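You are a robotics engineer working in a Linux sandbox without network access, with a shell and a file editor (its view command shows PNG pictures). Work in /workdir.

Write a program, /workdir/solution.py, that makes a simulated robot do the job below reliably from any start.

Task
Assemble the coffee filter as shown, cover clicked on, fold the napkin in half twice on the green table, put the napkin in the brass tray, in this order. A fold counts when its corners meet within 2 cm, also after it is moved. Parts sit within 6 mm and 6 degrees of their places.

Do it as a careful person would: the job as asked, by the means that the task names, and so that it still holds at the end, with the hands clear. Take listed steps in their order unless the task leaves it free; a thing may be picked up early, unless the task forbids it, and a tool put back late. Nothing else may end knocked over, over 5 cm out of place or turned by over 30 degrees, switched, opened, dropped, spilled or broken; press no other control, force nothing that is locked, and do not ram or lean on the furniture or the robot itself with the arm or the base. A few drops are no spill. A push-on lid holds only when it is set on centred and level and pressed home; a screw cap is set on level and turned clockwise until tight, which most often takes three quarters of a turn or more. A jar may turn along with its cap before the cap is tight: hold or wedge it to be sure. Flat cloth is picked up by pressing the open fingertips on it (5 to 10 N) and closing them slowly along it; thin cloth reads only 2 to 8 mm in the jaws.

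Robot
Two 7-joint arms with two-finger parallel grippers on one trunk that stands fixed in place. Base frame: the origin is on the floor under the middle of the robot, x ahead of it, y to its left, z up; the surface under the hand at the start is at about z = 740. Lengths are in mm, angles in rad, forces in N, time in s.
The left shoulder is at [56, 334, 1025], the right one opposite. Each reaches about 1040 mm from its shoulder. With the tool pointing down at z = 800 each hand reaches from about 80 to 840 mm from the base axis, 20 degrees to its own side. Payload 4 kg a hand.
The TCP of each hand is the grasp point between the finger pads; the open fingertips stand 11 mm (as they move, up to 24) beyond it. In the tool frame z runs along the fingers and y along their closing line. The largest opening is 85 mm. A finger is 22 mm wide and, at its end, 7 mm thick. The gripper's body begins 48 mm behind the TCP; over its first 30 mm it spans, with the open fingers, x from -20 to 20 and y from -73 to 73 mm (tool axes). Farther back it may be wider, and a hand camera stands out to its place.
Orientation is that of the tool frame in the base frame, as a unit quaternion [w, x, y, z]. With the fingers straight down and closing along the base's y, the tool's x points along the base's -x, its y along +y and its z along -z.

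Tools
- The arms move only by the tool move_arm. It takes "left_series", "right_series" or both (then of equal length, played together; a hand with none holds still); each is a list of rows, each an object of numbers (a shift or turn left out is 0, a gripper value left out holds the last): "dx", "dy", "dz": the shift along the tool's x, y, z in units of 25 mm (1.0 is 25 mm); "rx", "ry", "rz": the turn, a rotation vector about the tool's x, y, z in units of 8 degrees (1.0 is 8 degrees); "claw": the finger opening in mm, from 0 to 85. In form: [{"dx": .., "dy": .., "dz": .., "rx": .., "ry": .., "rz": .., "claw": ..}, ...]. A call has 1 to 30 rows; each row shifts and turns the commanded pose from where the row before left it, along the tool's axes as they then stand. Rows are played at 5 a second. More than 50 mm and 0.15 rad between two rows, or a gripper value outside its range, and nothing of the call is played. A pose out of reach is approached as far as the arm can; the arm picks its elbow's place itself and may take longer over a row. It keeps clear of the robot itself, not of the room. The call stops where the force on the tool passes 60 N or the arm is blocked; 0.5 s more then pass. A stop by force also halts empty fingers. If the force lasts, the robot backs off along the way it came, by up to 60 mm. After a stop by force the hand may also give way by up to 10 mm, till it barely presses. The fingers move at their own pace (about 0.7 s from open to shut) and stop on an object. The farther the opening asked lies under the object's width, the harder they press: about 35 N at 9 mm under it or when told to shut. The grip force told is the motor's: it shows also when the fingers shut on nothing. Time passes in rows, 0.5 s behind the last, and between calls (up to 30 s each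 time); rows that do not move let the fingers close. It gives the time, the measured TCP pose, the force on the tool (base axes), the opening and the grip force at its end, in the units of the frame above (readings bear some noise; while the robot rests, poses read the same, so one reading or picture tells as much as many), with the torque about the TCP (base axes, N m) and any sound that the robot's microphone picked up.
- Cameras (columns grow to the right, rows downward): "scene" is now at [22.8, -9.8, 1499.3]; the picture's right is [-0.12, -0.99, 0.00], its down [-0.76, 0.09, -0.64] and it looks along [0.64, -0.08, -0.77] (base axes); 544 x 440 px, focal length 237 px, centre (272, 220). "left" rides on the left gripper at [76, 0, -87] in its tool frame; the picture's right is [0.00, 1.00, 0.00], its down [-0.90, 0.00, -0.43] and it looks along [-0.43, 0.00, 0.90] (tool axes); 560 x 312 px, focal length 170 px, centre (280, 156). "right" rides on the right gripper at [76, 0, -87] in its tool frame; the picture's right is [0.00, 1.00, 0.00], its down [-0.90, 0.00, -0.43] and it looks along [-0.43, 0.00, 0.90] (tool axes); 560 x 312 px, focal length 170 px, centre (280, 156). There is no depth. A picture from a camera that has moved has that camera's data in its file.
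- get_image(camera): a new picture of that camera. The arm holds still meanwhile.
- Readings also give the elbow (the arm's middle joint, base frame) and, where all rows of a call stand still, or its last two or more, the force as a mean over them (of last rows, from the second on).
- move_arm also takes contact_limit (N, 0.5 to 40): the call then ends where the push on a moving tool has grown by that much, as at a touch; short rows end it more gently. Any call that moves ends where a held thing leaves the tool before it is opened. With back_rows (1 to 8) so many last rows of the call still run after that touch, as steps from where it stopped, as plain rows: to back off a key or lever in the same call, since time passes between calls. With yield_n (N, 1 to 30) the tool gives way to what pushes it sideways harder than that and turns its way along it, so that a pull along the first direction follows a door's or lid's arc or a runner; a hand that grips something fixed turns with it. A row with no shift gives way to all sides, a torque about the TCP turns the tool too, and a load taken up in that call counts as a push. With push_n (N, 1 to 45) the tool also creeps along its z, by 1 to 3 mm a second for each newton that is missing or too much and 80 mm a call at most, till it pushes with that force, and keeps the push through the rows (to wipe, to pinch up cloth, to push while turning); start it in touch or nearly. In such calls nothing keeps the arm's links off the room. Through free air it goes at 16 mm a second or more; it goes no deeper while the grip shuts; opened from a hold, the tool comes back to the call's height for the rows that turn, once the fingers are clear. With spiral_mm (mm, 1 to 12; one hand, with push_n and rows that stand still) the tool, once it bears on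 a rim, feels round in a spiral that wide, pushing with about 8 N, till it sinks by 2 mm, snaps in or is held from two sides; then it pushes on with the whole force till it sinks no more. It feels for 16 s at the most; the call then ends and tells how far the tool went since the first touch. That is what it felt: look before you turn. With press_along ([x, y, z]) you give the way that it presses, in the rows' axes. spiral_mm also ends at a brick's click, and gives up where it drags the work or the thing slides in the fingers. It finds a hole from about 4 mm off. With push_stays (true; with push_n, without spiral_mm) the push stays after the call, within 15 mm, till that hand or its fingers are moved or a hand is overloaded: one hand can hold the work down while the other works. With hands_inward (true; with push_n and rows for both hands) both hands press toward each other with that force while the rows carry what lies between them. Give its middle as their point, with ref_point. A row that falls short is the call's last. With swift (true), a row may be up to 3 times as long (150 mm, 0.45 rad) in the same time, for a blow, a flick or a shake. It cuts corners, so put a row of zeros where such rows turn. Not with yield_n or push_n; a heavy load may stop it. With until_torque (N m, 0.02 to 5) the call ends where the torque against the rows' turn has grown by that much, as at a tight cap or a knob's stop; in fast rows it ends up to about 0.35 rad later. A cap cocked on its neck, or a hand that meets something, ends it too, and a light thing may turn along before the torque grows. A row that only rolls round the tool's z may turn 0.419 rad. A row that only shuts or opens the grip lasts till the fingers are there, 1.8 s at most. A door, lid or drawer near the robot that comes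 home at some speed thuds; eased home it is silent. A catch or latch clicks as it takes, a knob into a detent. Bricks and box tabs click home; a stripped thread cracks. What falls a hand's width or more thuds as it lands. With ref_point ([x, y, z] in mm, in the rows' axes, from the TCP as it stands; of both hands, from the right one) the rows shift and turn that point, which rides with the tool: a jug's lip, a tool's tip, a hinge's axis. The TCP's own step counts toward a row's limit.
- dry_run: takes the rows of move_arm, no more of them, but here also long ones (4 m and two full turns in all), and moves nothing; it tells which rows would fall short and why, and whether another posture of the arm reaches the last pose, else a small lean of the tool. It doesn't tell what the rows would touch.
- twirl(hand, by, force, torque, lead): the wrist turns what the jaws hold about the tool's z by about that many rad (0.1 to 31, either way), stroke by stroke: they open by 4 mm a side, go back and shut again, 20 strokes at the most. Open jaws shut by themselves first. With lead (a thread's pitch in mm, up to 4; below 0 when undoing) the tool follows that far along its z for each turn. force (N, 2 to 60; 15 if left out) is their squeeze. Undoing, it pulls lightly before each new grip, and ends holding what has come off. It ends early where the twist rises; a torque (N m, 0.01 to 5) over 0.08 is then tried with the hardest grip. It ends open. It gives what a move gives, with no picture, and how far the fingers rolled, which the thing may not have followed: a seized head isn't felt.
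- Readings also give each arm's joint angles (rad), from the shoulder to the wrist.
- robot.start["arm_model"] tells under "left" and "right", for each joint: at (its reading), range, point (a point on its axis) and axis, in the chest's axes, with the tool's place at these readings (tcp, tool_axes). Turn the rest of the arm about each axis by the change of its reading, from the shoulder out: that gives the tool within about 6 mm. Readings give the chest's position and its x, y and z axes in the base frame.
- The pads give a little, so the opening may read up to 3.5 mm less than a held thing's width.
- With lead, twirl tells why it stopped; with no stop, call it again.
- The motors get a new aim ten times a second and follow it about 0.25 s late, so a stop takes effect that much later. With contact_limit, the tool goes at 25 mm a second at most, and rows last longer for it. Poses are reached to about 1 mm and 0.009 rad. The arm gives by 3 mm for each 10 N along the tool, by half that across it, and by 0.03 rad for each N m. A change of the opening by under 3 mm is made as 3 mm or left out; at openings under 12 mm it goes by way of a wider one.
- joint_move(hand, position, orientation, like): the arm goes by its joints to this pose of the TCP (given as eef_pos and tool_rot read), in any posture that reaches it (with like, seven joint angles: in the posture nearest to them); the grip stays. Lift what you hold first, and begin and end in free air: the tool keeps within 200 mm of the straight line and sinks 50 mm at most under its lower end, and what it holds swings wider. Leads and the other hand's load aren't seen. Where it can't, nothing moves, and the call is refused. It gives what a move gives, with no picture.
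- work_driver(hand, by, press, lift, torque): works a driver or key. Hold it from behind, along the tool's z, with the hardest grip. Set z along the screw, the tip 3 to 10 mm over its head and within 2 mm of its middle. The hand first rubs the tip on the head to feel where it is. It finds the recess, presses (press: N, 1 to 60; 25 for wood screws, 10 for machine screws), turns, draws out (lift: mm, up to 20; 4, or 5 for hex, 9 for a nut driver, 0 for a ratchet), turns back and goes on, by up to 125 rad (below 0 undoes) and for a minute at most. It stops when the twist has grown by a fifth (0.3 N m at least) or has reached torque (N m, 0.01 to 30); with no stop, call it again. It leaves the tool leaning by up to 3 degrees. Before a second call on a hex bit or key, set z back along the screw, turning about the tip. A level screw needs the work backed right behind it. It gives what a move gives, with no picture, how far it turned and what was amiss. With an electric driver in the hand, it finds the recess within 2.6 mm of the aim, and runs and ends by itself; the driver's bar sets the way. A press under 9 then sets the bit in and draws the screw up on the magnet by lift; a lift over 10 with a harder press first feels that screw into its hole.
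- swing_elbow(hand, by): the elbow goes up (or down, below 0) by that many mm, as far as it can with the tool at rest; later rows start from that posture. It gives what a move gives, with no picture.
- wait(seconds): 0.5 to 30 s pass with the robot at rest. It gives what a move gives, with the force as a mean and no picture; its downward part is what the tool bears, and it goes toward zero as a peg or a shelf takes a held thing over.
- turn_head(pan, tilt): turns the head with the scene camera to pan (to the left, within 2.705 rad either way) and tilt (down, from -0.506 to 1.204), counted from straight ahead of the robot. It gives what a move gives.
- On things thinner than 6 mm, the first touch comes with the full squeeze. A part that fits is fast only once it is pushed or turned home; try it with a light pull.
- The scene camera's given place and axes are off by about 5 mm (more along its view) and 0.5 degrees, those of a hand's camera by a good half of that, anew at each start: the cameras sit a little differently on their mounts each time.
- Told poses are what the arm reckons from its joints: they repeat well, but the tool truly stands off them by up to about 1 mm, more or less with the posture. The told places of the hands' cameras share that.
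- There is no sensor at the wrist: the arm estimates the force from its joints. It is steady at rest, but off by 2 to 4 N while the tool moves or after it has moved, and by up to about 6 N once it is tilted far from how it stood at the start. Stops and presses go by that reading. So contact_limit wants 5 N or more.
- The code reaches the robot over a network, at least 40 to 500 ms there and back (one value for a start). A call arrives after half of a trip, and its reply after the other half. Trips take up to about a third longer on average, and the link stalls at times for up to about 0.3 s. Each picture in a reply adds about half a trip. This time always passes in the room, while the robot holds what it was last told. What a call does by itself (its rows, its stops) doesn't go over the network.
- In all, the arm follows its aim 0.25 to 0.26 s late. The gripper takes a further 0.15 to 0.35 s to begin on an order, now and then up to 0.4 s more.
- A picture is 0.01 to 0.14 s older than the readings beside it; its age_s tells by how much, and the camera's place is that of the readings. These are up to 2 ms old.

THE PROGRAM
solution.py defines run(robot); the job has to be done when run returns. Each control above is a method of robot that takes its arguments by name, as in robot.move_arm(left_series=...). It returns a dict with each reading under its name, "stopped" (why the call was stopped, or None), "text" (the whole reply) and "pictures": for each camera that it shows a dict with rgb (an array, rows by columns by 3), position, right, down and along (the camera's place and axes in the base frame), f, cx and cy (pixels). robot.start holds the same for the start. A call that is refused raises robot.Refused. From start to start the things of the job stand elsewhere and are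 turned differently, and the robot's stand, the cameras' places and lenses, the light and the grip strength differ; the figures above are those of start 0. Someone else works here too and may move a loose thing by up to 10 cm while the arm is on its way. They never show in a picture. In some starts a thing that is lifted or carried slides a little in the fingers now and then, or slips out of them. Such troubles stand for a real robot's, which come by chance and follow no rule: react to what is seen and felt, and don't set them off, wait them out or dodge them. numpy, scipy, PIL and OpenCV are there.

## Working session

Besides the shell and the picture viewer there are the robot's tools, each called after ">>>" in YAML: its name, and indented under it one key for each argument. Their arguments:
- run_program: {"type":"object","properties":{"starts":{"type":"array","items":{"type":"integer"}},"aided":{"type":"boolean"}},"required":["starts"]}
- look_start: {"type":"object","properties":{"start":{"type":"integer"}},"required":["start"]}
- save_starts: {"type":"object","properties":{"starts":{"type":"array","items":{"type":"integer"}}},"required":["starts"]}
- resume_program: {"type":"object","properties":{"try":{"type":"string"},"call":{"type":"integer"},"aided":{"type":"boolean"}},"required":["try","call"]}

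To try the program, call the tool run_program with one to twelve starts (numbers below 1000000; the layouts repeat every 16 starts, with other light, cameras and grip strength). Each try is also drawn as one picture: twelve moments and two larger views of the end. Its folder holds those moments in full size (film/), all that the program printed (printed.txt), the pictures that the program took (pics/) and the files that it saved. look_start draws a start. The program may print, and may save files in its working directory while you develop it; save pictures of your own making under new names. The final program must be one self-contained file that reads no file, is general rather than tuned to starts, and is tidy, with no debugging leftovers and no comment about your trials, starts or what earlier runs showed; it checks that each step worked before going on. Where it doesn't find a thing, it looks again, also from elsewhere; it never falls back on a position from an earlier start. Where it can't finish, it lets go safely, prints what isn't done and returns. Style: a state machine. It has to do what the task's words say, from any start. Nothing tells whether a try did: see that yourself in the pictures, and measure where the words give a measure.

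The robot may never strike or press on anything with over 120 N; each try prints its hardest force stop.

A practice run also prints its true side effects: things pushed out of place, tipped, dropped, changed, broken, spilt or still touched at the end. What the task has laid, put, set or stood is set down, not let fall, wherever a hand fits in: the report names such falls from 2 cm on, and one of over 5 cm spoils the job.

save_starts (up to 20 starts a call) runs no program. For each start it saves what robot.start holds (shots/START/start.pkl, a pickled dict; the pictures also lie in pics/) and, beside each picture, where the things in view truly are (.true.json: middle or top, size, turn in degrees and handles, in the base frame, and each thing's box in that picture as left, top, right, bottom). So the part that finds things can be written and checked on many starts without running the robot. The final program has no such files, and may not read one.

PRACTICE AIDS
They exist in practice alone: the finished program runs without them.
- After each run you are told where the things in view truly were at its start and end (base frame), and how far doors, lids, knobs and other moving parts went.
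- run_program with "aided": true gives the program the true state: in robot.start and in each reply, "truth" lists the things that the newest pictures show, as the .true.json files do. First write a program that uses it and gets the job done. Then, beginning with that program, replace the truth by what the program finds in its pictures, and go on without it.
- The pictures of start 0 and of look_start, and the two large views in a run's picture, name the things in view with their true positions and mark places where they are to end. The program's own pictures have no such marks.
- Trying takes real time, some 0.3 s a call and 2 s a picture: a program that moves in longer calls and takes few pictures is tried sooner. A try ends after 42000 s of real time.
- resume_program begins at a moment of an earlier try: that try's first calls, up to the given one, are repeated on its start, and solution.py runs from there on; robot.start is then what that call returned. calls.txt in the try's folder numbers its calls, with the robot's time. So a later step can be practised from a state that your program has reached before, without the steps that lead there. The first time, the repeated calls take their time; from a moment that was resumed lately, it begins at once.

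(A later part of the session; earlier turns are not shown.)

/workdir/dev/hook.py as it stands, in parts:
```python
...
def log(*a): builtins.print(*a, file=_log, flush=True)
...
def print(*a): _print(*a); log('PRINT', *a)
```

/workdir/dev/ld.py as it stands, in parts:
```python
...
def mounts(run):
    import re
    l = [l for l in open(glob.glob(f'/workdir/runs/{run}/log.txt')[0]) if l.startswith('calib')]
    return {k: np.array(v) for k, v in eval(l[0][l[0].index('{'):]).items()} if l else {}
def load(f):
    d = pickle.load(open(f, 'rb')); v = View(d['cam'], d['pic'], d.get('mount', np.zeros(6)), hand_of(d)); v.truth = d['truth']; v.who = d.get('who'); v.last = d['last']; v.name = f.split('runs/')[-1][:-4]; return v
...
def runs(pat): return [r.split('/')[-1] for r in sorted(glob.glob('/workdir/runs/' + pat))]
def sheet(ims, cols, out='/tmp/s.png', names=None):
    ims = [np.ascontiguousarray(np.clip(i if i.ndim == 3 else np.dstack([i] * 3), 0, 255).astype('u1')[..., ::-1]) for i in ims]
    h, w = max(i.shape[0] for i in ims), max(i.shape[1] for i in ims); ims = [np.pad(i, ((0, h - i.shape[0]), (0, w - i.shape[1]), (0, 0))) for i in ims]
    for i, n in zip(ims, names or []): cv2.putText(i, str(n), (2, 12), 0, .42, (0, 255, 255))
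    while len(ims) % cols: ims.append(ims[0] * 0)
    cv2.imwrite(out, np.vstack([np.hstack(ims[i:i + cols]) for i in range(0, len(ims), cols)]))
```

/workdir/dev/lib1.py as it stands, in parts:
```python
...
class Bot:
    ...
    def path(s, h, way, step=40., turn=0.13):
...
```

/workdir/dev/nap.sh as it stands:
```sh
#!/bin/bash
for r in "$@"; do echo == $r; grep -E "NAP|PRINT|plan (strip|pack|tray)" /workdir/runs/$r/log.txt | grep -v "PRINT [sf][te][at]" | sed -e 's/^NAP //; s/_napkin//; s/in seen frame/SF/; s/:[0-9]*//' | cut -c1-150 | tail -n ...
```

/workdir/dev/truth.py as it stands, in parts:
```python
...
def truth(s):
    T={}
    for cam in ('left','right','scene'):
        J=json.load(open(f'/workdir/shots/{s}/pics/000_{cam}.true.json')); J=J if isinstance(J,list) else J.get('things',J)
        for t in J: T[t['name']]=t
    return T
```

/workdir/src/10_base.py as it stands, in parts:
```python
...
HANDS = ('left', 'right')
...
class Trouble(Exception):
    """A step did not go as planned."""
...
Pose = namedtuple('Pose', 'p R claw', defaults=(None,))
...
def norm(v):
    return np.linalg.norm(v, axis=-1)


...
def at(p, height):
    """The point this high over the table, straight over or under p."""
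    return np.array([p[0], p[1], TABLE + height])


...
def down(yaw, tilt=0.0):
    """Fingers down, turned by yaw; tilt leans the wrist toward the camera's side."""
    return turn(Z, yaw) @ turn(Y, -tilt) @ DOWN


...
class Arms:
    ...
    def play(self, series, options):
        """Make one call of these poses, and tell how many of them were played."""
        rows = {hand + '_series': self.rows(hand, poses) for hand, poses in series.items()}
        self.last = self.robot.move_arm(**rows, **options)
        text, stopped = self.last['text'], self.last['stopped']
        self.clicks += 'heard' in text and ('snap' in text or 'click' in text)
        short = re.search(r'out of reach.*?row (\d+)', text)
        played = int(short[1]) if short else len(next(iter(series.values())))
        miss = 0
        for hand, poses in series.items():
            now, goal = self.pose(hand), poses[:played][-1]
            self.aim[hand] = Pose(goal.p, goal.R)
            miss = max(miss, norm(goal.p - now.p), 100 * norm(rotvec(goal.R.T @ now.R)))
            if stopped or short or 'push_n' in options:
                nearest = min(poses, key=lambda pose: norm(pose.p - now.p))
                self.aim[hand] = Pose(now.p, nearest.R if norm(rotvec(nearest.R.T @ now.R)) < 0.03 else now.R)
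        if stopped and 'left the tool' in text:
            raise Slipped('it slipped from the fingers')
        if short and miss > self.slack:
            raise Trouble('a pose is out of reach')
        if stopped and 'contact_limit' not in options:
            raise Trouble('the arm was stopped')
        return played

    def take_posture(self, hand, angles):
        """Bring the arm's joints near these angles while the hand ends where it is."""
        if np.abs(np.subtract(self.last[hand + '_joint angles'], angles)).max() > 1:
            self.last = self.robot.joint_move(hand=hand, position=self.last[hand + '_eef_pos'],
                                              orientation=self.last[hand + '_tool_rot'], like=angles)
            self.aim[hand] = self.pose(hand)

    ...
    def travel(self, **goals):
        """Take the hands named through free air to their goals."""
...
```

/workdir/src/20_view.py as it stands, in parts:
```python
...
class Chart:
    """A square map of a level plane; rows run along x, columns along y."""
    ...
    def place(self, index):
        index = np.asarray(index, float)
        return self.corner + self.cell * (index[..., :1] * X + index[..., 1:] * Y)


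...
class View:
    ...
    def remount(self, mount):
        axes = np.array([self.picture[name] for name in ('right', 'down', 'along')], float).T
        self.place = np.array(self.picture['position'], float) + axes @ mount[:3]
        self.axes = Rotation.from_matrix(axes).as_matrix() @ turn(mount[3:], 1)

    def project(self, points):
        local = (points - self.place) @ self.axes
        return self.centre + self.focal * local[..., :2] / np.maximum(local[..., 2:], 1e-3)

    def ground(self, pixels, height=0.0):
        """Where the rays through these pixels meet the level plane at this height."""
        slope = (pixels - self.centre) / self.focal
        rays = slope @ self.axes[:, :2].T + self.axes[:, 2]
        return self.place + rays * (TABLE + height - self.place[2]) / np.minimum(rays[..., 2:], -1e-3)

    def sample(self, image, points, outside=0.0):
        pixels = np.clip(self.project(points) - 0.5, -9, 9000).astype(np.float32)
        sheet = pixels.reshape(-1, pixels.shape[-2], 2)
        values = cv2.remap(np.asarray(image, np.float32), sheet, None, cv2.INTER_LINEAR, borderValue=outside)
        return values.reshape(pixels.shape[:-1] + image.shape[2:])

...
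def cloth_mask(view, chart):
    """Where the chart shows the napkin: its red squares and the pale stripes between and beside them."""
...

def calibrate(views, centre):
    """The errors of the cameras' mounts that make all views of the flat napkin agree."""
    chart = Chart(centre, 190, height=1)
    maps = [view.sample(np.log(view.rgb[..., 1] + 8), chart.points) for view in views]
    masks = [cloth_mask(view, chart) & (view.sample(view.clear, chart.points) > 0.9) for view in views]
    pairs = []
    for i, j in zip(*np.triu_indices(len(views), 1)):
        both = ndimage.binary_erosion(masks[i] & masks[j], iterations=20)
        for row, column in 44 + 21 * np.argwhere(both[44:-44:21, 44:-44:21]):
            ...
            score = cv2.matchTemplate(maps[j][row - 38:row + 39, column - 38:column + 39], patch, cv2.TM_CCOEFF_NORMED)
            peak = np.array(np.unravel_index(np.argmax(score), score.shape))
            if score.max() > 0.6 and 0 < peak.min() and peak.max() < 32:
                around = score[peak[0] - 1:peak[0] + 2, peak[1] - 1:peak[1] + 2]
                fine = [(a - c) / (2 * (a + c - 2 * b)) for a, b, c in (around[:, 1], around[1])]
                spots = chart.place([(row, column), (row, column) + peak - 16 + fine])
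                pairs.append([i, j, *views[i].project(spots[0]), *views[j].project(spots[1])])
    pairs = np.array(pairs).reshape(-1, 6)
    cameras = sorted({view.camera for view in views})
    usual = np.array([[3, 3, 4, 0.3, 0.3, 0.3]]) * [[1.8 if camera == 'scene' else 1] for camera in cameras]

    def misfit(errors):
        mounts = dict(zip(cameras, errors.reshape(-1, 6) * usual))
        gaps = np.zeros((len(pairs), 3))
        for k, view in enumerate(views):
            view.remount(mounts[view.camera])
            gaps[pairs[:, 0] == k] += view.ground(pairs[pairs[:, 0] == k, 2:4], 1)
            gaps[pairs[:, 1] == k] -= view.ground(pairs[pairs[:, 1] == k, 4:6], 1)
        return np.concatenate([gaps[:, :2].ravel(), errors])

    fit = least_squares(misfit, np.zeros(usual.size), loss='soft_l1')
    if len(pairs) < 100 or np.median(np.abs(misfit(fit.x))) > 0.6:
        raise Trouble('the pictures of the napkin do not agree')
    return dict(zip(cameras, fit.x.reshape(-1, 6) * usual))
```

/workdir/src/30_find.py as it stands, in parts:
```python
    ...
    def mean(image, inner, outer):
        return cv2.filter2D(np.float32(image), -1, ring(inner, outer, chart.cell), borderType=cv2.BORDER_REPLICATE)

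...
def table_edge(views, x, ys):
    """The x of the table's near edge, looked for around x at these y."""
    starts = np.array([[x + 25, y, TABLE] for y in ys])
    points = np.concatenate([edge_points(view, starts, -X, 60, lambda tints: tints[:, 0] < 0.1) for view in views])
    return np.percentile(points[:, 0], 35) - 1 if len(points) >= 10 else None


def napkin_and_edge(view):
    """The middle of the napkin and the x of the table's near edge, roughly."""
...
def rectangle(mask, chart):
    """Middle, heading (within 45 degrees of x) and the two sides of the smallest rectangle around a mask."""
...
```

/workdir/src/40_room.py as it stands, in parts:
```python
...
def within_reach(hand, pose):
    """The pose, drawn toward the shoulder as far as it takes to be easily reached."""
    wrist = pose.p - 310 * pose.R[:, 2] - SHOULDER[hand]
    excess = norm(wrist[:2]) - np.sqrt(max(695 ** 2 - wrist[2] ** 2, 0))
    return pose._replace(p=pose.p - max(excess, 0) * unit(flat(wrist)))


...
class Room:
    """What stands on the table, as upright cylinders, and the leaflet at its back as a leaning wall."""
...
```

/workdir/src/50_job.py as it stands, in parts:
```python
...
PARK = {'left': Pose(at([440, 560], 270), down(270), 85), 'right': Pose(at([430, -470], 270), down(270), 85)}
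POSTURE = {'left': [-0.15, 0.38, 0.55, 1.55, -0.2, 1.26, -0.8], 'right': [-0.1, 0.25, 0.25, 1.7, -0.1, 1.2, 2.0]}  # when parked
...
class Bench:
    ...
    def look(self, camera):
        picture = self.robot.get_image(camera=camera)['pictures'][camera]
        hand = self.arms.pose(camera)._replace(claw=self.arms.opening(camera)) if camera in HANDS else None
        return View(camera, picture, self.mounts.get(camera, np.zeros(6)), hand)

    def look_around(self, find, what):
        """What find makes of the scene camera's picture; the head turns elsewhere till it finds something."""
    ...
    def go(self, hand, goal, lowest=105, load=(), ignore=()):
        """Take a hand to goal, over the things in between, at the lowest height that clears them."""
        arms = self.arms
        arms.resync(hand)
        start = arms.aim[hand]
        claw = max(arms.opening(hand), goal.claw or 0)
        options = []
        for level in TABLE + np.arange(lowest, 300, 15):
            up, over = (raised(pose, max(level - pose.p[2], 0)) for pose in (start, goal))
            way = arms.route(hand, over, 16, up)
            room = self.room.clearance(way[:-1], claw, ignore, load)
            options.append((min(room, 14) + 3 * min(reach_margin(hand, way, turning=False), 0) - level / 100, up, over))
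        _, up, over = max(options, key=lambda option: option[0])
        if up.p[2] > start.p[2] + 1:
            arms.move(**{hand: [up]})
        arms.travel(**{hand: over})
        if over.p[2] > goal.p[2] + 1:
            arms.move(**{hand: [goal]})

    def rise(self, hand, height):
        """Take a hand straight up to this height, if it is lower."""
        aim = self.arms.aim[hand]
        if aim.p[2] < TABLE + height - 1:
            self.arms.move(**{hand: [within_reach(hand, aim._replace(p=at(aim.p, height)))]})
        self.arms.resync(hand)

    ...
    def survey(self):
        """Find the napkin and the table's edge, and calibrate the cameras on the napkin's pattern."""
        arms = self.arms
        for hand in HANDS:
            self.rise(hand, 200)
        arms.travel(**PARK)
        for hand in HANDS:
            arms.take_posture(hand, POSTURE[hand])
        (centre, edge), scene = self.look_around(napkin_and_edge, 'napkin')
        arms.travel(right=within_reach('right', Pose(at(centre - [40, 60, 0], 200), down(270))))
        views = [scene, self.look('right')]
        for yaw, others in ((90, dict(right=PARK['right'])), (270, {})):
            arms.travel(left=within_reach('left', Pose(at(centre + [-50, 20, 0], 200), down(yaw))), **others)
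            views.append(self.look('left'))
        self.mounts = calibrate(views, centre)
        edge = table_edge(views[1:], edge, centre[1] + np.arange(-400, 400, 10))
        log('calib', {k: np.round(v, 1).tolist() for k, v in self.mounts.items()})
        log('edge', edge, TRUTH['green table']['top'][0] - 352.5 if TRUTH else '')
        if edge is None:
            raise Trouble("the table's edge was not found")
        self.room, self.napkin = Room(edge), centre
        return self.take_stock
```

```bash
cd /workdir && for s in 16 17 19 20 25 26 28; do echo == $s; grep -E "NAP (draw|grip_pack|carry|END)|plan tray|NAP grip_faces" runs/067_start$s/log.txt | tail -n +2 | sed 's/NAP //; s/in seen frame/SF/' | cut -c1-130; done
```

```text
== 16
draw_pack:1366 SF 9 2 4 | 4 0 1 | 2 0 2 | 12 6 3 seen 34 -122 ang -9 vs guess 0 -6 spread 12
grip_pack:1380 SF 6 3 3 | 2 2 -4 | 0 1 -3 | 10 8 2 seen -28 -164 ang -9 vs guess None spread 13
grip_faces:1321 w [85.1, 3.2] -15 -161 25 | -21 -159 21 | -22 -161 23 | -12 -157 20 spread 11
carry_pack:1393 w [85.1, 2.9] 100 -79 283 | 94 -77 279 | 93 -78 281 | 103 -74 278 spread 11
plan tray (30, -90, 0, (45, 45))
carry_pack:1397 w [85.1, 2.9] 402 -547 286 | 400 -541 281 | 398 -541 284 | 408 -547 280 spread 12
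carry_pack:1405 w [85.1, 2.9] 174 -456 53 | 172 -449 49 | 170 -449 51 | 180 -455 48 spread 12
END -89 72 12 | -94 88 5 | -91 82 6 | -81 72 9 spread 20 top 25.0
== 17
draw_pack:1366 SF 8 4 3 | 6 2 1 | 2 3 1 | 11 10 2 seen 20 103 ang -10 vs guess 0 -1 spread 11
grip_pack:1380 SF 8 3 2 | 6 1 -2 | 3 2 -2 | 11 9 1 seen -28 53 ang -10 vs guess None spread 10
grip_faces:1321 w [85.2, 2.7] -14 56 26 | -15 58 23 | -19 57 24 | -11 61 21 spread 9
carry_pack:1393 w [85.2, 2.4] 102 136 284 | 101 138 281 | 98 138 282 | 105 141 278 spread 8
plan tray (40, 0, 0, (25, 45))
carry_pack:1397 w [85.2, 2.4] 381 -340 288 | 380 -340 285 | 377 -341 286 | 383 -336 281 spread 9
carry_pack:1405 w [85.2, 2.4] 223 -534 51 | 222 -532 47 | 219 -534 48 | 225 -528 45 spread 9
END -70 -95 7 | -73 -98 5 | -78 -95 5 | -69 -87 6 spread 11 top 27.0
== 19
draw_pack:1366 SF 3 5 3 | 7 2 1 | 2 3 1 | 5 11 2 seen 13 33 ang -12 vs guess 2 1 spread 9
grip_pack:1380 SF 2 5 -2 | 6 2 -4 | 1 3 -6 | 4 12 -3 seen -28 2 ang -12 vs guess None spread 10
grip_faces:1321 w [84.9, 2.7] -22 5 25 | -17 6 22 | -23 7 22 | -19 11 18 spread 9
carry_pack:1393 w [84.9, 2.7] 97 81 282 | 102 82 279 | 96 83 280 | 100 87 276 spread 9
plan tray (30, -90, 0, (45, 45))
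carry_pack:1397 w [84.9, 2.7] 320 -377 282 | 324 -379 279 | 320 -375 280 | 326 -375 275 spread 9
carry_pack:1405 w [84.9, 2.7] 83 -313 51 | 87 -315 48 | 83 -311 49 | 89 -310 44 spread 9
END -97 70 7 | -100 68 5 | -95 73 5 | -89 69 6 spread 11 top 28.0
== 20
draw_pack:1366 SF 6 -4 4 | 0 3 1 | -2 0 2 | 4 3 3 seen 11 51 ang -13 vs guess 4 4 spread 9
grip_pack:1380 SF 3 -4 -1 | -1 3 -9 | -2 1 -9 | 1 5 -4 seen -28 24 ang -13 vs guess None spread 11
grip_faces:1321 w [85.3, 3.1] -20 23 28 | -24 31 19 | -26 29 21 | -22 30 21 spread 12
carry_pack:1393 w [85.3, 3.1] 100 99 288 | 96 106 278 | 94 105 281 | 98 105 280 spread 12
plan tray (100, -90, 0, (45, 31))
carry_pack:1397 w [85.3, 3.1] 337 -439 290 | 343 -431 280 | 341 -431 282 | 343 -434 282 spread 14
carry_pack:1405 w [85.3, 3.1] 164 -268 61 | 167 -262 50 | 166 -261 53 | 168 -265 52 spread 12
END -89 84 7 | -83 95 5 | -83 93 6 | -81 87 7 spread 12 top 37.0
== 25
draw_pack:1366 SF 9 -3 6 | 3 2 1 | 0 1 2 | 8 6 4 seen 16 110 ang -13 vs guess 0 3 spread 10
grip_pack:1380 SF 6 -4 3 | 3 2 -3 | 0 1 -2 | 6 6 1 seen -28 69 ang -13 vs guess None spread 9
grip_faces:1321 w [85.1, 2.8] -16 67 29 | -19 74 21 | -21 72 23 | -15 74 22 spread 11
carry_pack:1393 w [85.1, 2.8] 105 140 288 | 102 147 280 | 100 145 282 | 106 148 280 spread 11
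plan tray (0, 0, 0, (45, 45))
carry_pack:1397 w [85.1, 2.8] 259 -209 290 | 255 -203 282 | 254 -205 284 | 258 -202 282 spread 10
carry_pack:1405 w [85.1, 2.8] 86 -381 57 | 82 -376 49 | 80 -377 51 | 85 -374 49 spread 10
END -72 -98 6 | -79 -94 5 | -82 -90 5 | -73 -90 6 spread 12 top 27.0
== 26
draw_pack:1366 SF 14 1 6 | -1 9 1 | 0 1 2 | 12 6 3 seen 40 133 ang -10 vs guess -2 2 spread 17
grip_pack:1380 SF 12 2 4 | -2 11 -5 | -1 3 -5 | 10 8 1 seen -28 88 ang -10 vs guess None spread 18
grip_faces:1321 w [84.8, 2.6] -13 92 28 | -24 101 18 | -24 94 25 | -13 97 23 spread 17
carry_pack:1393 w [84.8, 2.3] 102 171 284 | 91 180 273 | 90 174 280 | 102 176 278 spread 17
plan tray (1, 0, 0, (45, 45))
carry_pack:1397 w [84.8, 2.3] 392 -249 287 | 381 -239 276 | 380 -246 283 | 392 -244 281 spread 18
carry_pack:1405 w [84.8, 2.3] 166 -343 52 | 156 -333 42 | 155 -339 49 | 166 -338 47 spread 17
END -68 -90 8 | -82 -86 5 | -82 -89 6 | -70 -83 7 spread 14 top 26.0
== 28
draw_pack:1366 SF 10 -1 3 | 11 6 1 | 2 1 1 | 9 6 3 seen 58 166 ang -7 vs guess 1 -2 spread 10
grip_pack:1380 SF 11 1 3 | 12 8 -1 | 1 4 -1 | 9 8 1 seen -28 102 ang -7 vs guess None spread 11
grip_faces:1321 w [85.3, 3.1] -12 104 28 | -11 113 18 | -20 108 23 | -13 110 22 spread 13
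carry_pack:1393 w [85.3, 2.7] 99 191 286 | 100 199 276 | 92 195 281 | 98 197 279 spread 12
plan tray (0, 0, 0, (45, 45))
carry_pack:1397 w [85.3, 2.7] 336 -239 288 | 335 -230 278 | 328 -237 283 | 333 -233 281 spread 13
carry_pack:1405 w [85.3, 2.7] 167 -416 55 | 166 -407 45 | 159 -414 50 | 164 -410 49 spread 13
END -70 -97 7 | -72 -95 5 | -81 -92 5 | -72 -89 6 spread 12 top 28.0
```

View /workdir/runs/067_start16/film.png

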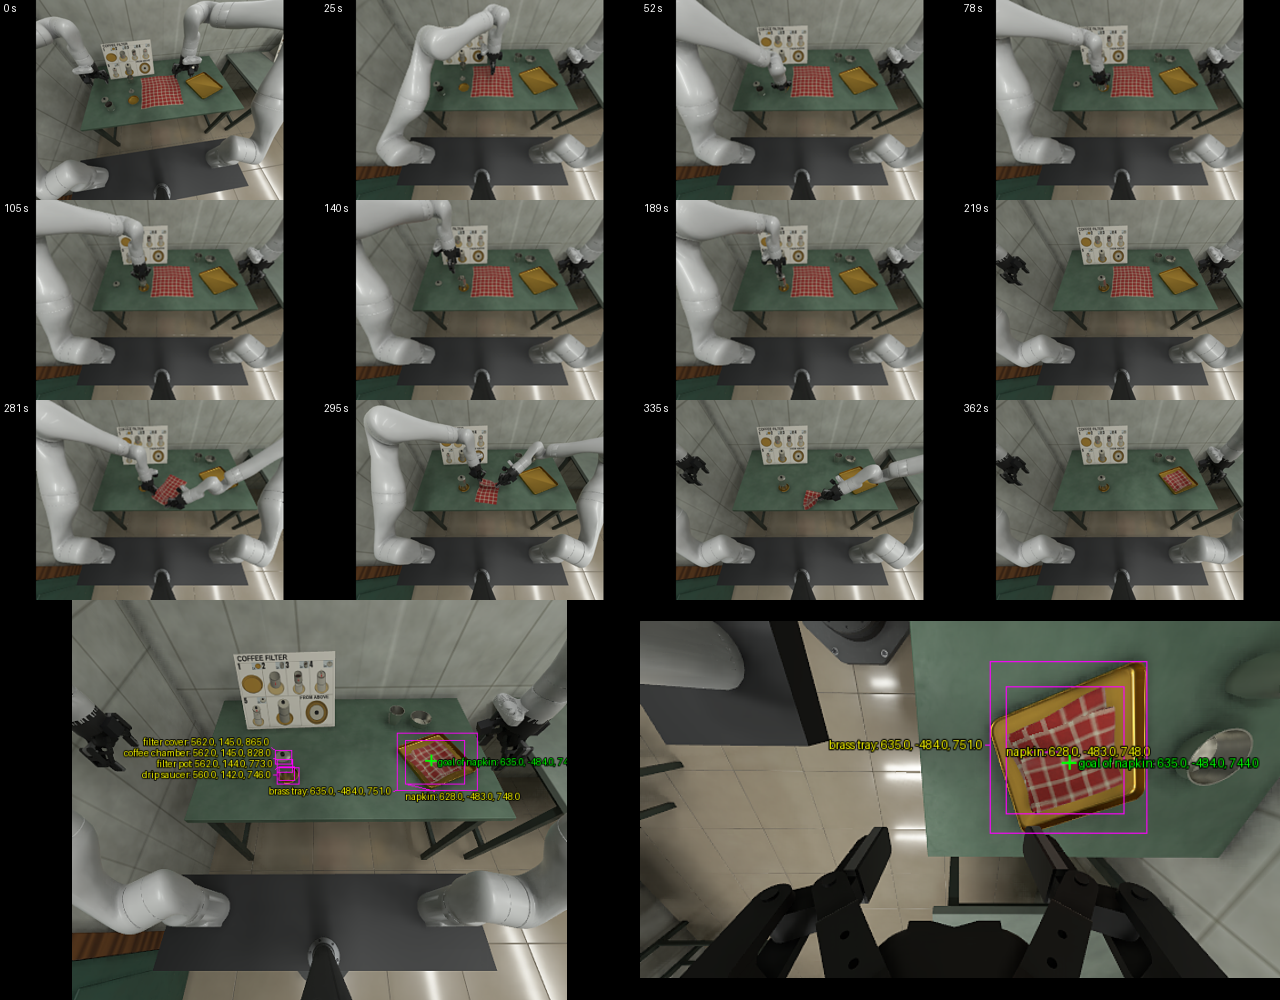

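```bash
cd /workdir && python - <<'E'
import re
def sub(f, a, b):
    s = open(f).read(); assert s.count(a) == 1, (f, a, s.count(a)); open(f, 'w').write(s.replace(a, b))
sub('src/20_view.py', '''        gaps = np.zeros((len(pairs), 3))
        for k, view in enumerate(views):
            view.remount(mounts[view.camera])
            gaps[pairs[:, 0] == k] += view.ground(pairs[pairs[:, 0] == k, 2:4], 1)
            gaps[pairs[:, 1] == k] -= view.ground(pairs[pairs[:, 1] == k, 4:6], 1)
        return np.concatenate([gaps[:, :2].ravel(), errors])

    fit = least_squares(misfit, np.zeros(usual.size), loss='soft_l1')
''', '''        ends = np.zeros((2, len(pairs), 3))
        for (k, view), end in product(enumerate(views), (0, 1)):
            view.remount(mounts[view.camera])
            ends[end, pairs[:, end] == k] = view.ground(pairs[pairs[:, end] == k, 2 + 2 * end:4 + 2 * end], 1)
        gaps = (ends[0] - ends[1])[:, :2] * 100 / norm(ends.std(axis=1)).mean()  # so that no fit gains by shrinking the map
        return np.concatenate([gaps.ravel(), errors])

    fit = least_squares(misfit, np.zeros(usual.size), loss='soft_l1', bounds=(-5, 5))
''')
E
cat > /tmp/cal.py <<'E'
import sys; sys.path.insert(0, '/workdir/dev')
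from ld import *
import ld
ld.log = lambda *a: None
errs = []
for r in runs('067_*') + runs('066_*'):
    vs = [load(f) for f in sorted(glob.glob(f'/workdir/runs/{r}/p[0-9]*.pkl'))[:4]]
    if len(vs) < 4 or [v.camera for v in vs] != ['scene', 'right', 'left', 'left']: continue
    centre, edge = napkin_and_edge(vs[0]); t = time.time()
    m = calibrate(vs, centre); e = table_edge(vs[1:], edge, centre[1] + np.arange(-400, 400, 10)); te = vs[0].truth['green table']['top'][0] - 352.5
    each = [table_edge([v], edge, centre[1] + np.arange(-400, 400, 10)) for v in vs]
    errs.append(e - te); print(r, '%.1f' % (e - te), [x and round(x - te, 1) for x in each], [round(m[c][2], 1) for c in m], '%.1fs' % (time.time() - t))
print(np.mean(errs), np.std(errs))
E
python /tmp/cal.py | sed 's/np.float64//g'
```

```text
067_start16 1.0 [(-9.9), (2.0), (0.3), (1.0)] [(2.1), (-1.2), (4.1)] 1.3s
067_start17 1.0 [(-7.0), (1.5), (1.0), (1.1)] [(3.2), (0.8), (-3.0)] 1.3s
067_start18 3.1 [(-2.7), (2.4), (3.9), (4.0)] [(-2.3), (6.6), (-2.3)] 1.3s
067_start19 -2.2 [(-14.3), (-2.2), (-2.2), (-2.2)] [(1.3), (1.3), (0.2)] 1.5s
067_start20 -0.9 [(-11.2), (-0.9), (-0.6), (-1.3)] [(-2.2), (2.8), (-0.2)] 1.1s
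067_start23 0.4 [(-7.5), (0.3), (0.6), (0.1)] [(4.3), (-1.0), (-3.3)] 1.4s
067_start24 -1.4 [(-11.1), (-1.2), (-1.4), (-1.6)] [(1.1), (-4.0), (4.4)] 1.1s
067_start25 1.9 [(-8.3), (2.1), (1.7), (2.0)] [(-0.1), (-1.3), (0.6)] 1.3s
067_start26 0.9 [(-10.2), (0.6), (0.9), (1.0)] [(-6.1), (3.3), (-0.8)] 1.5s
067_start28 0.3 [(-4.5), (0.8), (-0.0), (0.7)] [(-0.5), (6.2), (-0.8)] 1.5s
067_start29 -4.8 [(10.4), (-1.9), (-4.6), (-5.3)] [(-4.0), (-4.6), (6.0)] 1.2s
067_start30 -0.5 [(-11.4), (-0.6), (0.2), (-0.3)] [(-3.5), (3.6), (0.3)] 1.4s
066_start16 1.1 [(-10.2), (1.9), (0.7), (0.8)] [(2.0), (-1.4), (3.7)] 1.4s
066_start17 1.0 [(-7.0), (1.5), (1.0), (1.0)] [(3.2), (0.8), (-3.0)] 1.3s
066_start18 3.0 [(-2.3), (2.4), (4.1), (4.0)] [(-2.3), (6.7), (-2.4)] 1.3s
066_start20 -0.7 [(-11.3), (-0.3), (-0.9), (-0.8)] [(-2.5), (2.5), (-0.9)] 1.4s
066_start21 2.9 [(-10.6), (3.4), (2.8), (3.2)] [(-0.2), (-0.2), (-0.5)] 1.5s
066_start22 0.8 [(-5.3), (0.7), (1.0), (1.1)] [(0.1), (-0.8), (-1.6)] 1.2s
066_start23 0.5 [(-7.5), (0.6), (0.9), (0.2)] [(4.5), (-1.1), (-3.7)] 1.1s
066_start25 1.8 [(-8.3), (2.0), (1.6), (1.9)] [(-0.1), (-1.3), (0.7)] 1.2s
066_start27 1.1 [(-8.7), (1.3), (0.8), (1.3)] [(-2.0), (1.9), (1.0)] 1.2s
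066_start28 0.5 [(-4.4), (0.7), (0.5), (0.5)] [(-0.6), (6.3), (-0.7)] 1.5s
0.49879000433994425 1.75349918413448
```

```bash
cd /workdir && cat > /tmp/cal2.py <<'E'
import sys; sys.path.insert(0, '/workdir/dev')
from ld import *
import ld
ld.log = lambda *a: None
ims = []
for r in ['067_start29', '067_start18']:
    vs = [load(f) for f in sorted(glob.glob(f'/workdir/runs/{r}/p[0-9]*.pkl'))[:4]]
    centre, edge = napkin_and_edge(vs[0]); O = np.array(vs[0].truth['napkin']['own_corners'])
    ch = Chart(centre, 210, 1.5, 1)
    for k in range(2):
        print(r, [(rectangle(cloth_mask(v, ch), ch)[0] - O.mean(0))[:2] for v in vs])
        if k == 0: ims += [v.sample(v.rgb, ch.points)[::-1, ::-1] for v in vs]; m = calibrate(vs, centre); print(m)
sheet(ims, 4)
E
python /tmp/cal2.py
```

```text
067_start29 [array([24.3, -4.5]), array([  3.3, -43.5]), array([ 5.1, 12.7]), array([ 3. , -3.7])]
{'left': array([-0.3,  0.9, -4. ,  0.1,  0.2, -0.1]), 'right': array([-2.3, -2.4, -4.6, -0.1,  0.5, -0.1]), 'scene': array([ 8. ,  2.3,  6. ,  0.8, -0.4, -0.3])}
067_start29 [array([38.8, -5.3]), array([  3.4, -39.7]), array([ 4.5, 12. ]), array([ 4.7, -2.9])]
067_start18 [array([ 6.5, -4.3]), array([  9.5, -39.5]), array([-4. , 12.2]), array([ 5.7, -9.5])]
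{'left': array([-2.1, -2.3, -2.3,  0. , -0.2, -0. ]), 'right': array([-2.6, -0.5,  6.6, -0.1, -0.1, -0. ]), 'scene': array([-0.1,  3.6, -2.3,  0.1,  0. , -0.2])}
067_start18 [array([ 3.9, -5.4]), array([  5.7, -41.8]), array([-1. ,  8.5]), array([ 2.4, -5.8])]
```

View /tmp/s.png

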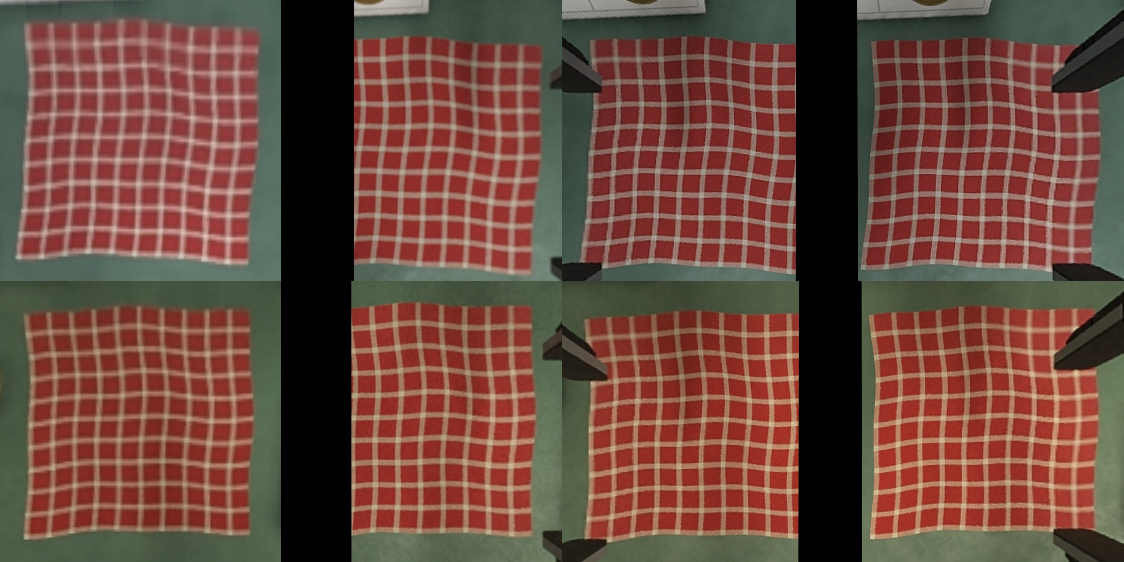

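```bash
cd /workdir && cat > dev/sub.py <<'E'
def sub(f, a, b):
    f = '/workdir/src/' + f; s = open(f).read(); assert s.count(a) == 1, (f, a, s.count(a)); open(f, 'w').write(s.replace(a, b))
def cut(f, a, b, new):
    """replace from the start of a up to the start of b"""
    f = '/workdir/src/' + f; s = open(f).read(); assert s.count(a) == 1, (f, a, s.count(a)); i = s.index(a); j = s.index(b, i + 1) if b else len(s); open(f, 'w').write(s[:i] + new + s[j:])
E
python - <<'E'
import sys; sys.path.insert(0, 'dev')
from sub import *
cut('20_view.py', 'def calibrate(', '    cameras = sorted', '''def outline_shift(view, other, centre):
    """How far the napkin's outline lies in one view from where it lies in another."""
    chart = Chart(centre, 280, 2, 1)
    seen = [np.float32(each.sample(each.clear, chart.points) > 0.9) for each in (view, other)]
    signed = [np.where(cloth_mask(each, chart), part, -part) for each, part in zip((view, other), seen)]
    agreement, overlap = (cv2.matchTemplate(a, b[25:-25, 25:-25], cv2.TM_CCORR) for a, b in (signed, seen))
    return chart.place(np.unravel_index(np.argmax(agreement / (overlap + 1)), overlap.shape)) - chart.place((25, 25))


def matches(views, centre):
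    """Spots of the flat napkin's pattern that two views share: rows of the views' numbers and the two pixels."""
    charts = [Chart(centre + outline_shift(view, views[-1], centre), 190, height=1) for view in views]
    maps = [view.sample(np.log(view.rgb[..., 1] + 8), chart.points) for view, chart in zip(views, charts)]
    masks = [cloth_mask(view, chart) & (view.sample(view.clear, chart.points) > 0.9) for view, chart in zip(views, charts)]
    pairs = []
    for i, j in zip(*np.triu_indices(len(views), 1)):
        both = ndimage.binary_erosion(masks[i] & masks[j], iterations=20)
        for row, column in 44 + 21 * np.argwhere(both[44:-44:21, 44:-44:21]):
            patch = maps[i][row - 22:row + 23, column - 22:column + 23]
            score = cv2.matchTemplate(maps[j][row - 38:row + 39, column - 38:column + 39], patch, cv2.TM_CCOEFF_NORMED)
            peak = np.array(np.unravel_index(np.argmax(score), score.shape))
            if score.max() > 0.6 and 0 < peak.min() and peak.max() < 32:
                around = score[peak[0] - 1:peak[0] + 2, peak[1] - 1:peak[1] + 2]
                fine = [(a - c) / (2 * (a + c - 2 * b)) for a, b, c in (around[:, 1], around[1])]
                pairs.append([i, j, *views[i].project(charts[i].place((row, column))),
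                              *views[j].project(charts[j].place((row, column) + peak - 16 + fine))])
    return np.array(pairs).reshape(-1, 6)


def calibrate(views, centre):
    """The errors of the cameras' mounts that make all views of the flat napkin agree."""
    pairs = matches(views, centre)
    if len(pairs) < 100:
        raise Trouble('the pictures of the napkin do not agree')
''')
sub('20_view.py', "    if len(pairs) < 100 or np.median", "    log('pairs', len(pairs), np.median(np.abs(misfit(fit.x))))\n    if np.median")
cut('50_job.py', '''        arms = self.arms
        for hand in HANDS:
            self.rise(hand, 200)''', "        log('calib'", '''        arms = self.arms
        self.mounts = {}
        for hand in HANDS:
            self.rise(hand, 200)
        arms.travel(**PARK)
        for hand in HANDS:
            arms.take_posture(hand, POSTURE[hand])
        (centre, edge), scene = self.look_around(napkin_and_edge, 'napkin')
        views = [scene]
        for dy in (-70, 50):
            arms.travel(right=within_reach('right', Pose(at(centre + [-45, dy, 0], 200), down(270))))
            views.append(self.look('right'))
        arms.travel(right=PARK['right'])
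        for yaw in (90, 270):
            arms.travel(left=within_reach('left', Pose(at(centre + [-50, 20, 0], 200), down(yaw))))
            views.append(self.look('left'))
        mounts = calibrate(views, centre)
        edge = table_edge(views[1:], edge, centre[1] + np.arange(-400, 400, 10))
''')
sub('50_job.py', "self.mounts.items()})", "mounts.items()})")
sub('50_job.py', "self.room, self.napkin = Room(edge), centre", "self.mounts, self.room, self.napkin = mounts, Room(edge), centre")
sub('10_base.py', "if stopped and 'contact_limit' not in options:", "if stopped and not {'contact_limit', 'spiral_mm'} & set(options):")
sub('30_find.py', "35) - 1 if", "35) - 1.3 if")
E
sed -i 's/^ld.log = .*/ld.log = lambda *a: print(*a, end=" ")/' /tmp/cal.py; python /tmp/cal.py | sed 's/np.float64//g' | head -12
```

```text
pairs 835 0.11996719989426327 067_start16 0.7 [(-10.1), (1.5), (-0.0), (0.7)] [(2.1), (-1.6), (4.1)] 1.7s
pairs 894 0.08643080652763174 067_start17 0.6 [(-7.3), (1.2), (0.5), (0.7)] [(3.1), (0.8), (-2.7)] 1.4s
pairs 889 0.07473111728526435 067_start18 2.8 [(-3.0), (2.2), (3.5), (3.7)] [(-2.2), (6.6), (-2.2)] 1.3s
pairs 935 0.08451351861539697 067_start19 -2.6 [(-14.7), (-2.6), (-2.6), (-2.5)] [(1.2), (1.4), (0.4)] 1.6s
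pairs 909 0.07980943067096118 067_start20 -1.1 [(-11.6), (-1.1), (-0.9), (-1.6)] [(-2.1), (2.9), (-0.2)] 1.4s
pairs 890 0.07850646688832752 067_start23 0.2 [(-7.9), (0.1), (0.3), (-0.2)] [(4.3), (-1.1), (-3.6)] 1.3s
pairs 919 0.08756782641032719 067_start24 -1.7 [(-11.4), (-1.5), (-1.7), (-1.9)] [(1.1), (-4.1), (4.4)] 1.4s
pairs 939 0.09060125702909612 067_start25 1.6 [(-8.6), (1.7), (1.4), (1.7)] [(-0.1), (-1.2), (0.7)] 1.6s
pairs 913 0.08100812510419468 067_start26 0.6 [(-10.6), (0.3), (0.6), (0.7)] [(-6.1), (3.3), (-0.9)] 1.6s
pairs 909 0.1213507434278956 067_start28 -0.0 [(-4.9), (0.3), (-0.3), (0.4)] [(-0.5), (6.2), (-0.6)] 1.6s
pairs 914 0.12023338486855946 067_start29 -2.5 [(-12.6), (-1.7), (-2.4), (-2.5)] [(-0.6), (-2.0), (-0.1)] 1.6s
pairs 905 0.0789248574374022 067_start30 -0.8 [(-11.7), (-0.9), (-0.0), (-0.7)] [(-3.6), (3.7), (0.7)] 1.4s
```

```bash
cd /workdir && for s in 16 18; do echo == $s; grep -n -E "PRINT|PIC|CMP" runs/066_start$s/log.txt | grep -A14 "slipped from" | head -22 | cut -c1-150; done; grep -n -B12 -A3 "saucer was not" runs/067_start16/log.txt | cut -c1-150
```

```text
== 16
239:PRINT stack_part: it slipped from the fingers
244:#150 PIC left take_stock:858 run:1358
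246:#152 PIC left take_stock:858 run:1358
247:CMP survey saucer [0.4 2.3] [740.0, 752.0] 0
248:CMP survey pot [-19.8   2.1] [729.0, 805.0] 90
249:CMP survey chamber [-0.5 -0.6] [740.0, 806.0] 0
250:CMP survey plunger [-0.3  1.6] [740.0, 772.0] 0
251:CMP survey cover [-2.6  0.3] [740.0, 765.0] 0
255:#155 PIC left fetch_part:912 run:1358
256:CMP near pot None [729.0, 805.0] 90
257:PRINT fetch_part: the pot is not where it was
263:#161 PIC left take_stock:858 run:1358
265:#163 PIC left take_stock:858 run:1358
266:CMP survey saucer [0.4 2.3] [740.0, 752.0] 0
267:CMP survey pot [-22.8   2.1] [729.0, 805.0] 90
== 18
39:PRINT stack_part: it slipped from the fingers
44:#29 PIC left take_stock:858 run:1358
46:#31 PIC left take_stock:858 run:1358
47:CMP survey saucer [-0.6  0.5] [740.0, 752.0] 0
48:CMP survey pot [-9.8 -3.7] [739.0, 795.0] 90
49:CMP survey chamber [ 2.5 -2.4] [740.0, 806.0] 0
50:CMP survey plunger [-1.3 -1.2] [740.0, 772.0] 0
51:CMP survey cover [ 4.4 -1.5] [740.0, 765.0] 0
54:#33 PIC left fetch_part:912 run:1358
55:CMP near pot None [739.0, 795.0] 90
56:PRINT fetch_part: the pot is not where it was
61:#38 PIC left take_stock:858 run:1358
63:#40 PIC left take_stock:858 run:1358
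64:CMP survey saucer [-0.6  0.5] [740.0, 752.0] 0
65:CMP survey pot [-9.8 -3.7] [739.0, 795.0] 90
123-#80 PIC left take_stock:890 run:1419
124-#81 move_arm 150.8 take_stock:889 run:1419  l [653.3, 301.8, 979.9] F[-0.3, -1.1, -0.7] w84.8 g0.0
125-#82 PIC left take_stock:890 run:1419
126-#83 move_arm 154.2 take_stock:889 run:1419  l [504.4, 162.7, 980.1] F[-3.0, 1.6, 1.3] w84.8 g0.0
127-#84 PIC left take_stock:890 run:1419
128-#85 move_arm 159.1 take_stock:889 run:1419  l [663.2, 221.4, 980.8] F[-0.4, -1.7, 0.5] w84.8 g0.1
129-#86 PIC left take_stock:890 run:1419
130-CMP survey saucer None [740.0, 752.0] 0
131-CMP survey pot None [743.0, 803.0] 0
132-CMP survey chamber None [795.0, 861.0] 0
133-CMP survey plunger None [827.0, 859.0] 0
134-CMP survey cover [-0.4 -0.4] [740.0, 765.0] 0
135:PRINT take_stock: the saucer was not found
136-#87 move_arm 161.4 set_down:879 take_stock:884  l [663.1, 221.4, 980.5] F[-0.5, -1.4, 0.3] w84.8 g0.1
137-#88 move_arm 165.4 take_stock:889 run:1419  l [553.1, 172.2, 980.1] F[0.5, -2.1, 1.2] w84.8 g0.1
138-#89 PIC left take_stock:890 run:1419
```

```bash
cd /workdir && cat > /tmp/ly.py <<'E'
import sys; sys.path.insert(0, '/workdir/dev')
from ld import *
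ims = []; names = []
for r, ns in (('066_start16', (150, 152, 155)), ('066_start18', (29, 31, 33))):
    m = mounts(r)
    for n in ns:
        v = load(f'/workdir/runs/{r}/p{n:03d}.pkl'); v.remount(m['left']); t = v.truth['filter pot']
        px = v.project(np.array(t['centre'], float)).astype(int); print(r, n, t, v.place, px) if n == ns[0] else 0
        h = 60 if n == ns[-1] else 40
        im = np.pad(v.rgb, ((99, 99), (99, 99), (0, 0)))[px[1] + 99 - h:px[1] + 99 + h, px[0] + 99 - h:px[0] + 99 + h]
        ims.append(cv2.resize(im, (360, 360), interpolation=cv2.INTER_CUBIC)); names.append(f'{r} {n}')
sheet(ims, 3, names=names)
E
python /tmp/ly.py | cut -c1-600; grep -B7 -A3 "slipped from" runs/066_start18/log.txt | cut -c1-200 | head -14
```

```text
066_start16 150 {'name': 'filter pot', 'centre': [777.0, 204.0, 767.0], 'size': [54.0, 54.0, 60.0], 'yaw': 135.0, 'tilt': 90, 'foot_top_z': [729.0, 805.0]} [ 550.4  247.2 1063.9] [412 105]
066_start18 29 {'name': 'filter pot', 'centre': [560.0, 496.0, 767.0], 'size': [54.0, 54.0, 60.0], 'yaw': 25.0, 'tilt': 90, 'foot_top_z': [739.0, 795.0]} [ 399.8  379.5 1067.6] [401 -26]
#21 move_arm 41.3 grip:895 fetch_part:920  l [612.1, 515.4, 836.5] F[-1.0, -0.5, 0.0] w54.0 g37.0
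#22 PIC left fetch_part:921 run:1358
in hand [ 0.1  -3.3   1.2   0.88]
HELD pot [ 2.3  0.6 19.4] 0
#23 move_arm 43.4 go:696 stack_part:931  l [612.3, 515.3, 848.4] F[0.1, 0.4, -0.4] w54.0 g37.7
#24 move_arm 45.1 go:697 stack_part:931  l [567.2, 307.4, 848.3] F[0.0, 0.4, 1.0] w17.6 g1.7
    | stopped in row 6 (left hand): the held thing left the tool; the commanded pose is now the measured one
PRINT stack_part: it slipped from the fingers
#25 move_arm 47.0 set_down:847 take_stock:852  l [567.0, 307.4, 848.2] F[0.3, 0.3, 0.3] w32.0 g0.0
#26 move_arm 48.2 rise:705 set_down:848  l [566.2, 307.4, 890.0] F[-0.8, -0.1, 0.5] w32.0 g0.0
#27 move_arm 49.4 rise:705 take_stock:853  l [566.6, 307.4, 955.1] F[0.1, -0.4, 0.1] w32.0 g0.1
```

View /tmp/s.png

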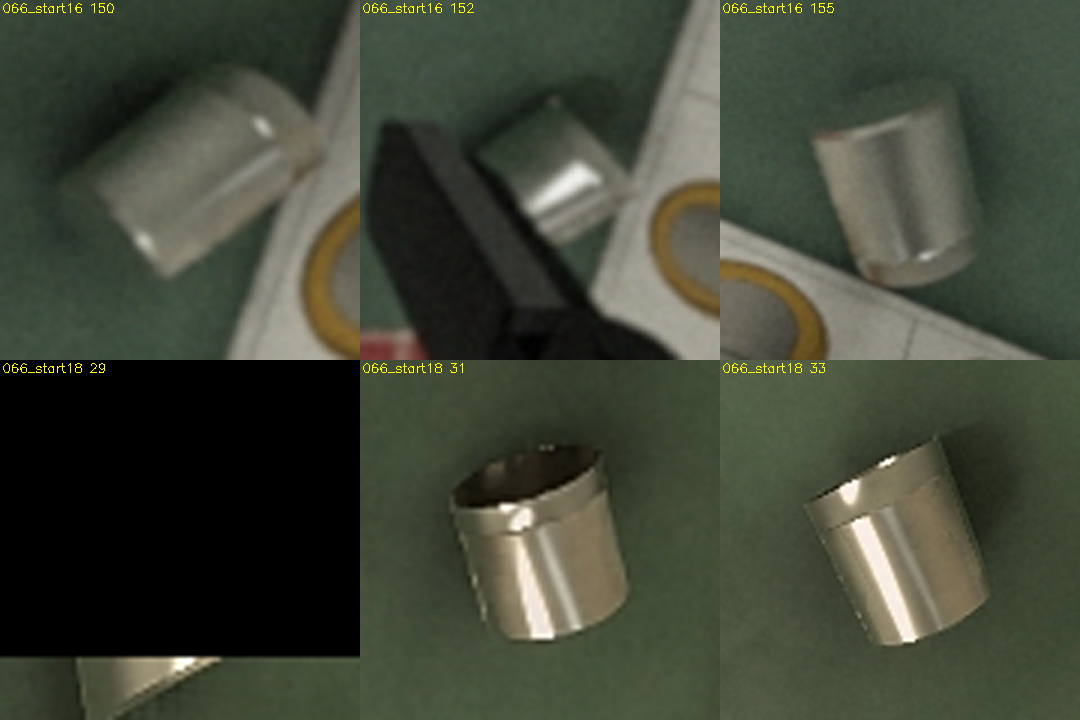

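```bash
cd /workdir && cat > /tmp/sl.py <<'E'
import glob,re
for f in sorted(glob.glob('runs/06*/log.txt')):
    L=open(f).read().split('\n'); part=None
    for i,l in enumerate(L):
        if l.startswith('plan ') and l.split()[1] in ('pot','chamber','plunger','cover'): part=l.split()[1]
        if l.startswith('PRINT') and re.search('slipped|not in the fingers|has slid',l) and not (f.startswith('runs/066_start16') and 'slid' in l):
            m=[x for x in L[max(i-5,0):i] if 'move_arm' in x][-1:]
            row=[x for x in L[i-3:i] if 'stopped in row' in x]
            print(f[5:16],part,l[6:60],re.sub(r' F\[.*\]','',m[0].split(' l ')[-1]) if m else '', row[0][17:24] if row else '', [x for x in L[i-2:i] if x.startswith('HELD')])
E
python /tmp/sl.py
```

```text
060_start0/ cover fetch_part: the cover is not in the fingers [599.5, 377.4, 778.5] w0.0 g24.9  []
060_start1/ pot stack_part: the pot has slid in the fingers [466.7, 398.2, 836.9] w52.8 g30.8  ['HELD pot [-0.   0.3 23.9] 0']
060_start1/ pot fetch_part: it slipped from the fingers [515.7, 212.3, 835.5] w37.2 g1.6 row 3 ( []
060_start1/ pot take_stock: it slipped from the fingers [515.7, 212.4, 834.7] w0.0 g25.4 row 1 ( []
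060_start1/ pot stack_part: it slipped from the fingers [487.6, 388.8, 835.7] w0.0 g6.6 row 4 ( []
060_start1/ pot fetch_part: it slipped from the fingers [482.9, 281.7, 835.7] w40.8 g1.8 row 3 ( []
060_start4/ chamber fetch_part: the chamber is not in the fingers [605.9, 408.4, 792.3] w0.0 g16.8  []
060_start4/ cover stack_part: the cover has slid in the fingers [706.1, 182.1, 918.7] w15.6 g20.6  ['HELD cover [-1.   0.3 25.7] 0']
060_start4/ cover stack_part: it slipped from the fingers [674.3, 201.2, 903.9] w0.0 g15.6 row 5 ( []
060_start5/ pot fetch_part: the pot is not in the fingers [552.0, 266.6, 788.8] w0.0 g35.3  []
060_start5/ pot stack_part: the pot has slid in the fingers [711.5, 223.8, 836.4] w52.9 g41.9  ['HELD pot [-0.8  0.4 25.4] 0']
061_start10 pot fetch_part: the pot is not in the fingers [431.6, 489.8, 789.4] w0.0 g21.0  []
061_start13 plunger stack_part: the plunger has slid in the fingers [487.1, 277.3, 926.6] w12.1 g25.9  ['HELD plunger [ 0.3  1.  28.6] 0']
061_start13 cover stack_part: the cover has slid in the fingers [428.5, 237.9, 918.8] w16.1 g25.7  ['HELD cover [ 0.8  0.7 24.8] 0']
061_start13 cover take_stock: it slipped from the fingers [460.3, 333.3, 825.2] w0.0 g21.2 row 1 ( []
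061_start15 cover stack_part: the cover has slid in the fingers [697.5, 278.8, 918.2] w15.9 g27.1  ['HELD cover [-0.9 -0.5 25.2] 0']
061_start15 cover stack_part: the cover has slid in the fingers [697.2, 278.9, 918.5] w15.9 g26.4  ['HELD cover [ 0.  -0.2 25.5] 0']
061_start4/ cover stack_part: the cover has slid in the fingers [694.9, 186.2, 918.4] w16.0 g20.8  ['HELD cover [-0.2  0.3 25.4] 0']
061_start8/ pot fetch_part: the pot is not in the fingers [551.2, 474.9, 787.6] w0.0 g23.0  []
062_start3/ cover stack_part: the cover has slid in the fingers [526.3, 293.9, 919.1] w16.1 g42.9  ['HELD cover [-0.1 -0.3 25.1] 0']
063_start12 cover stack_part: the cover has slid in the fingers [554.8, 341.6, 918.5] w16.0 g31.0  ['HELD cover [-1.6 -0.1 24.5] 0']
063_start4/ pot fetch_part: the pot is not in the fingers [696.4, 350.6, 788.2] w0.0 g16.6  []
063_start4/ cover stack_part: the cover has slid in the fingers [696.4, 186.6, 918.1] w15.6 g20.4  ['HELD cover [-0.7  0.1 25.1] 0']
063_start4/ cover stack_part: the cover has slid in the fingers [719.4, 177.2, 918.1] w15.6 g20.9  ['HELD cover [-0.3 -0.2 25.1] 0']
063_start4/ cover stack_part: it slipped from the fingers [530.4, 292.2, 867.8] w0.0 g16.6 row 2 ( []
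066_start16 pot stack_part: it slipped from the fingers [605.9, 150.6, 837.7] w0.3 g2.1 row 5 ( []
066_start17 cover fetch_part: the cover is not in the fingers [482.9, 339.5, 778.3] w0.0 g32.1  []
066_start18 pot stack_part: it slipped from the fingers [567.2, 307.4, 848.3] w17.6 g1.7 row 6 ( []
066_start21 pot fetch_part: the pot is not in the fingers [554.4, 267.8, 789.2] w0.0 g31.9  []
066_start25 pot fetch_part: it slipped from the fingers [633.2, 467.5, 837.3] w33.6 g1.5 row 3 ( []
066_start25 chamber fetch_part: it slipped from the fingers [385.0, 354.6, 840.5] w31.6 g1.7 row 3 ( []
066_start25 chamber stack_part: it slipped from the fingers [592.6, 263.6, 867.8] w4.5 g1.4 row 6 ( []
066_start25 cover stack_part: the cover has slid in the fingers [636.6, 243.4, 918.3] w15.7 g38.5  ['HELD cover [-1.4 -0.3 25.3] 0']
066_start27 pot fetch_part: the pot is not in the fingers [665.8, 300.2, 789.0] w0.0 g28.5  []
067_start16 cover fetch_part: it slipped from the fingers [600.0, 378.9, 825.2] w0.0 g19.9 row 3 ( []
067_start17 pot fetch_part: the pot is not in the fingers [518.1, 211.5, 788.8] w0.0 g36.3  []
067_start18 chamber fetch_part: the chamber is not in the fingers [335.5, 541.4, 791.5] w0.0 g28.6  []
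067_start24 chamber fetch_part: it slipped from the fingers [521.8, 564.6, 839.6] w0.0 g17.3 row 3 ( []
067_start25 pot fetch_part: the pot is not in the fingers [633.2, 467.2, 788.7] w0.0 g31.3  []
```

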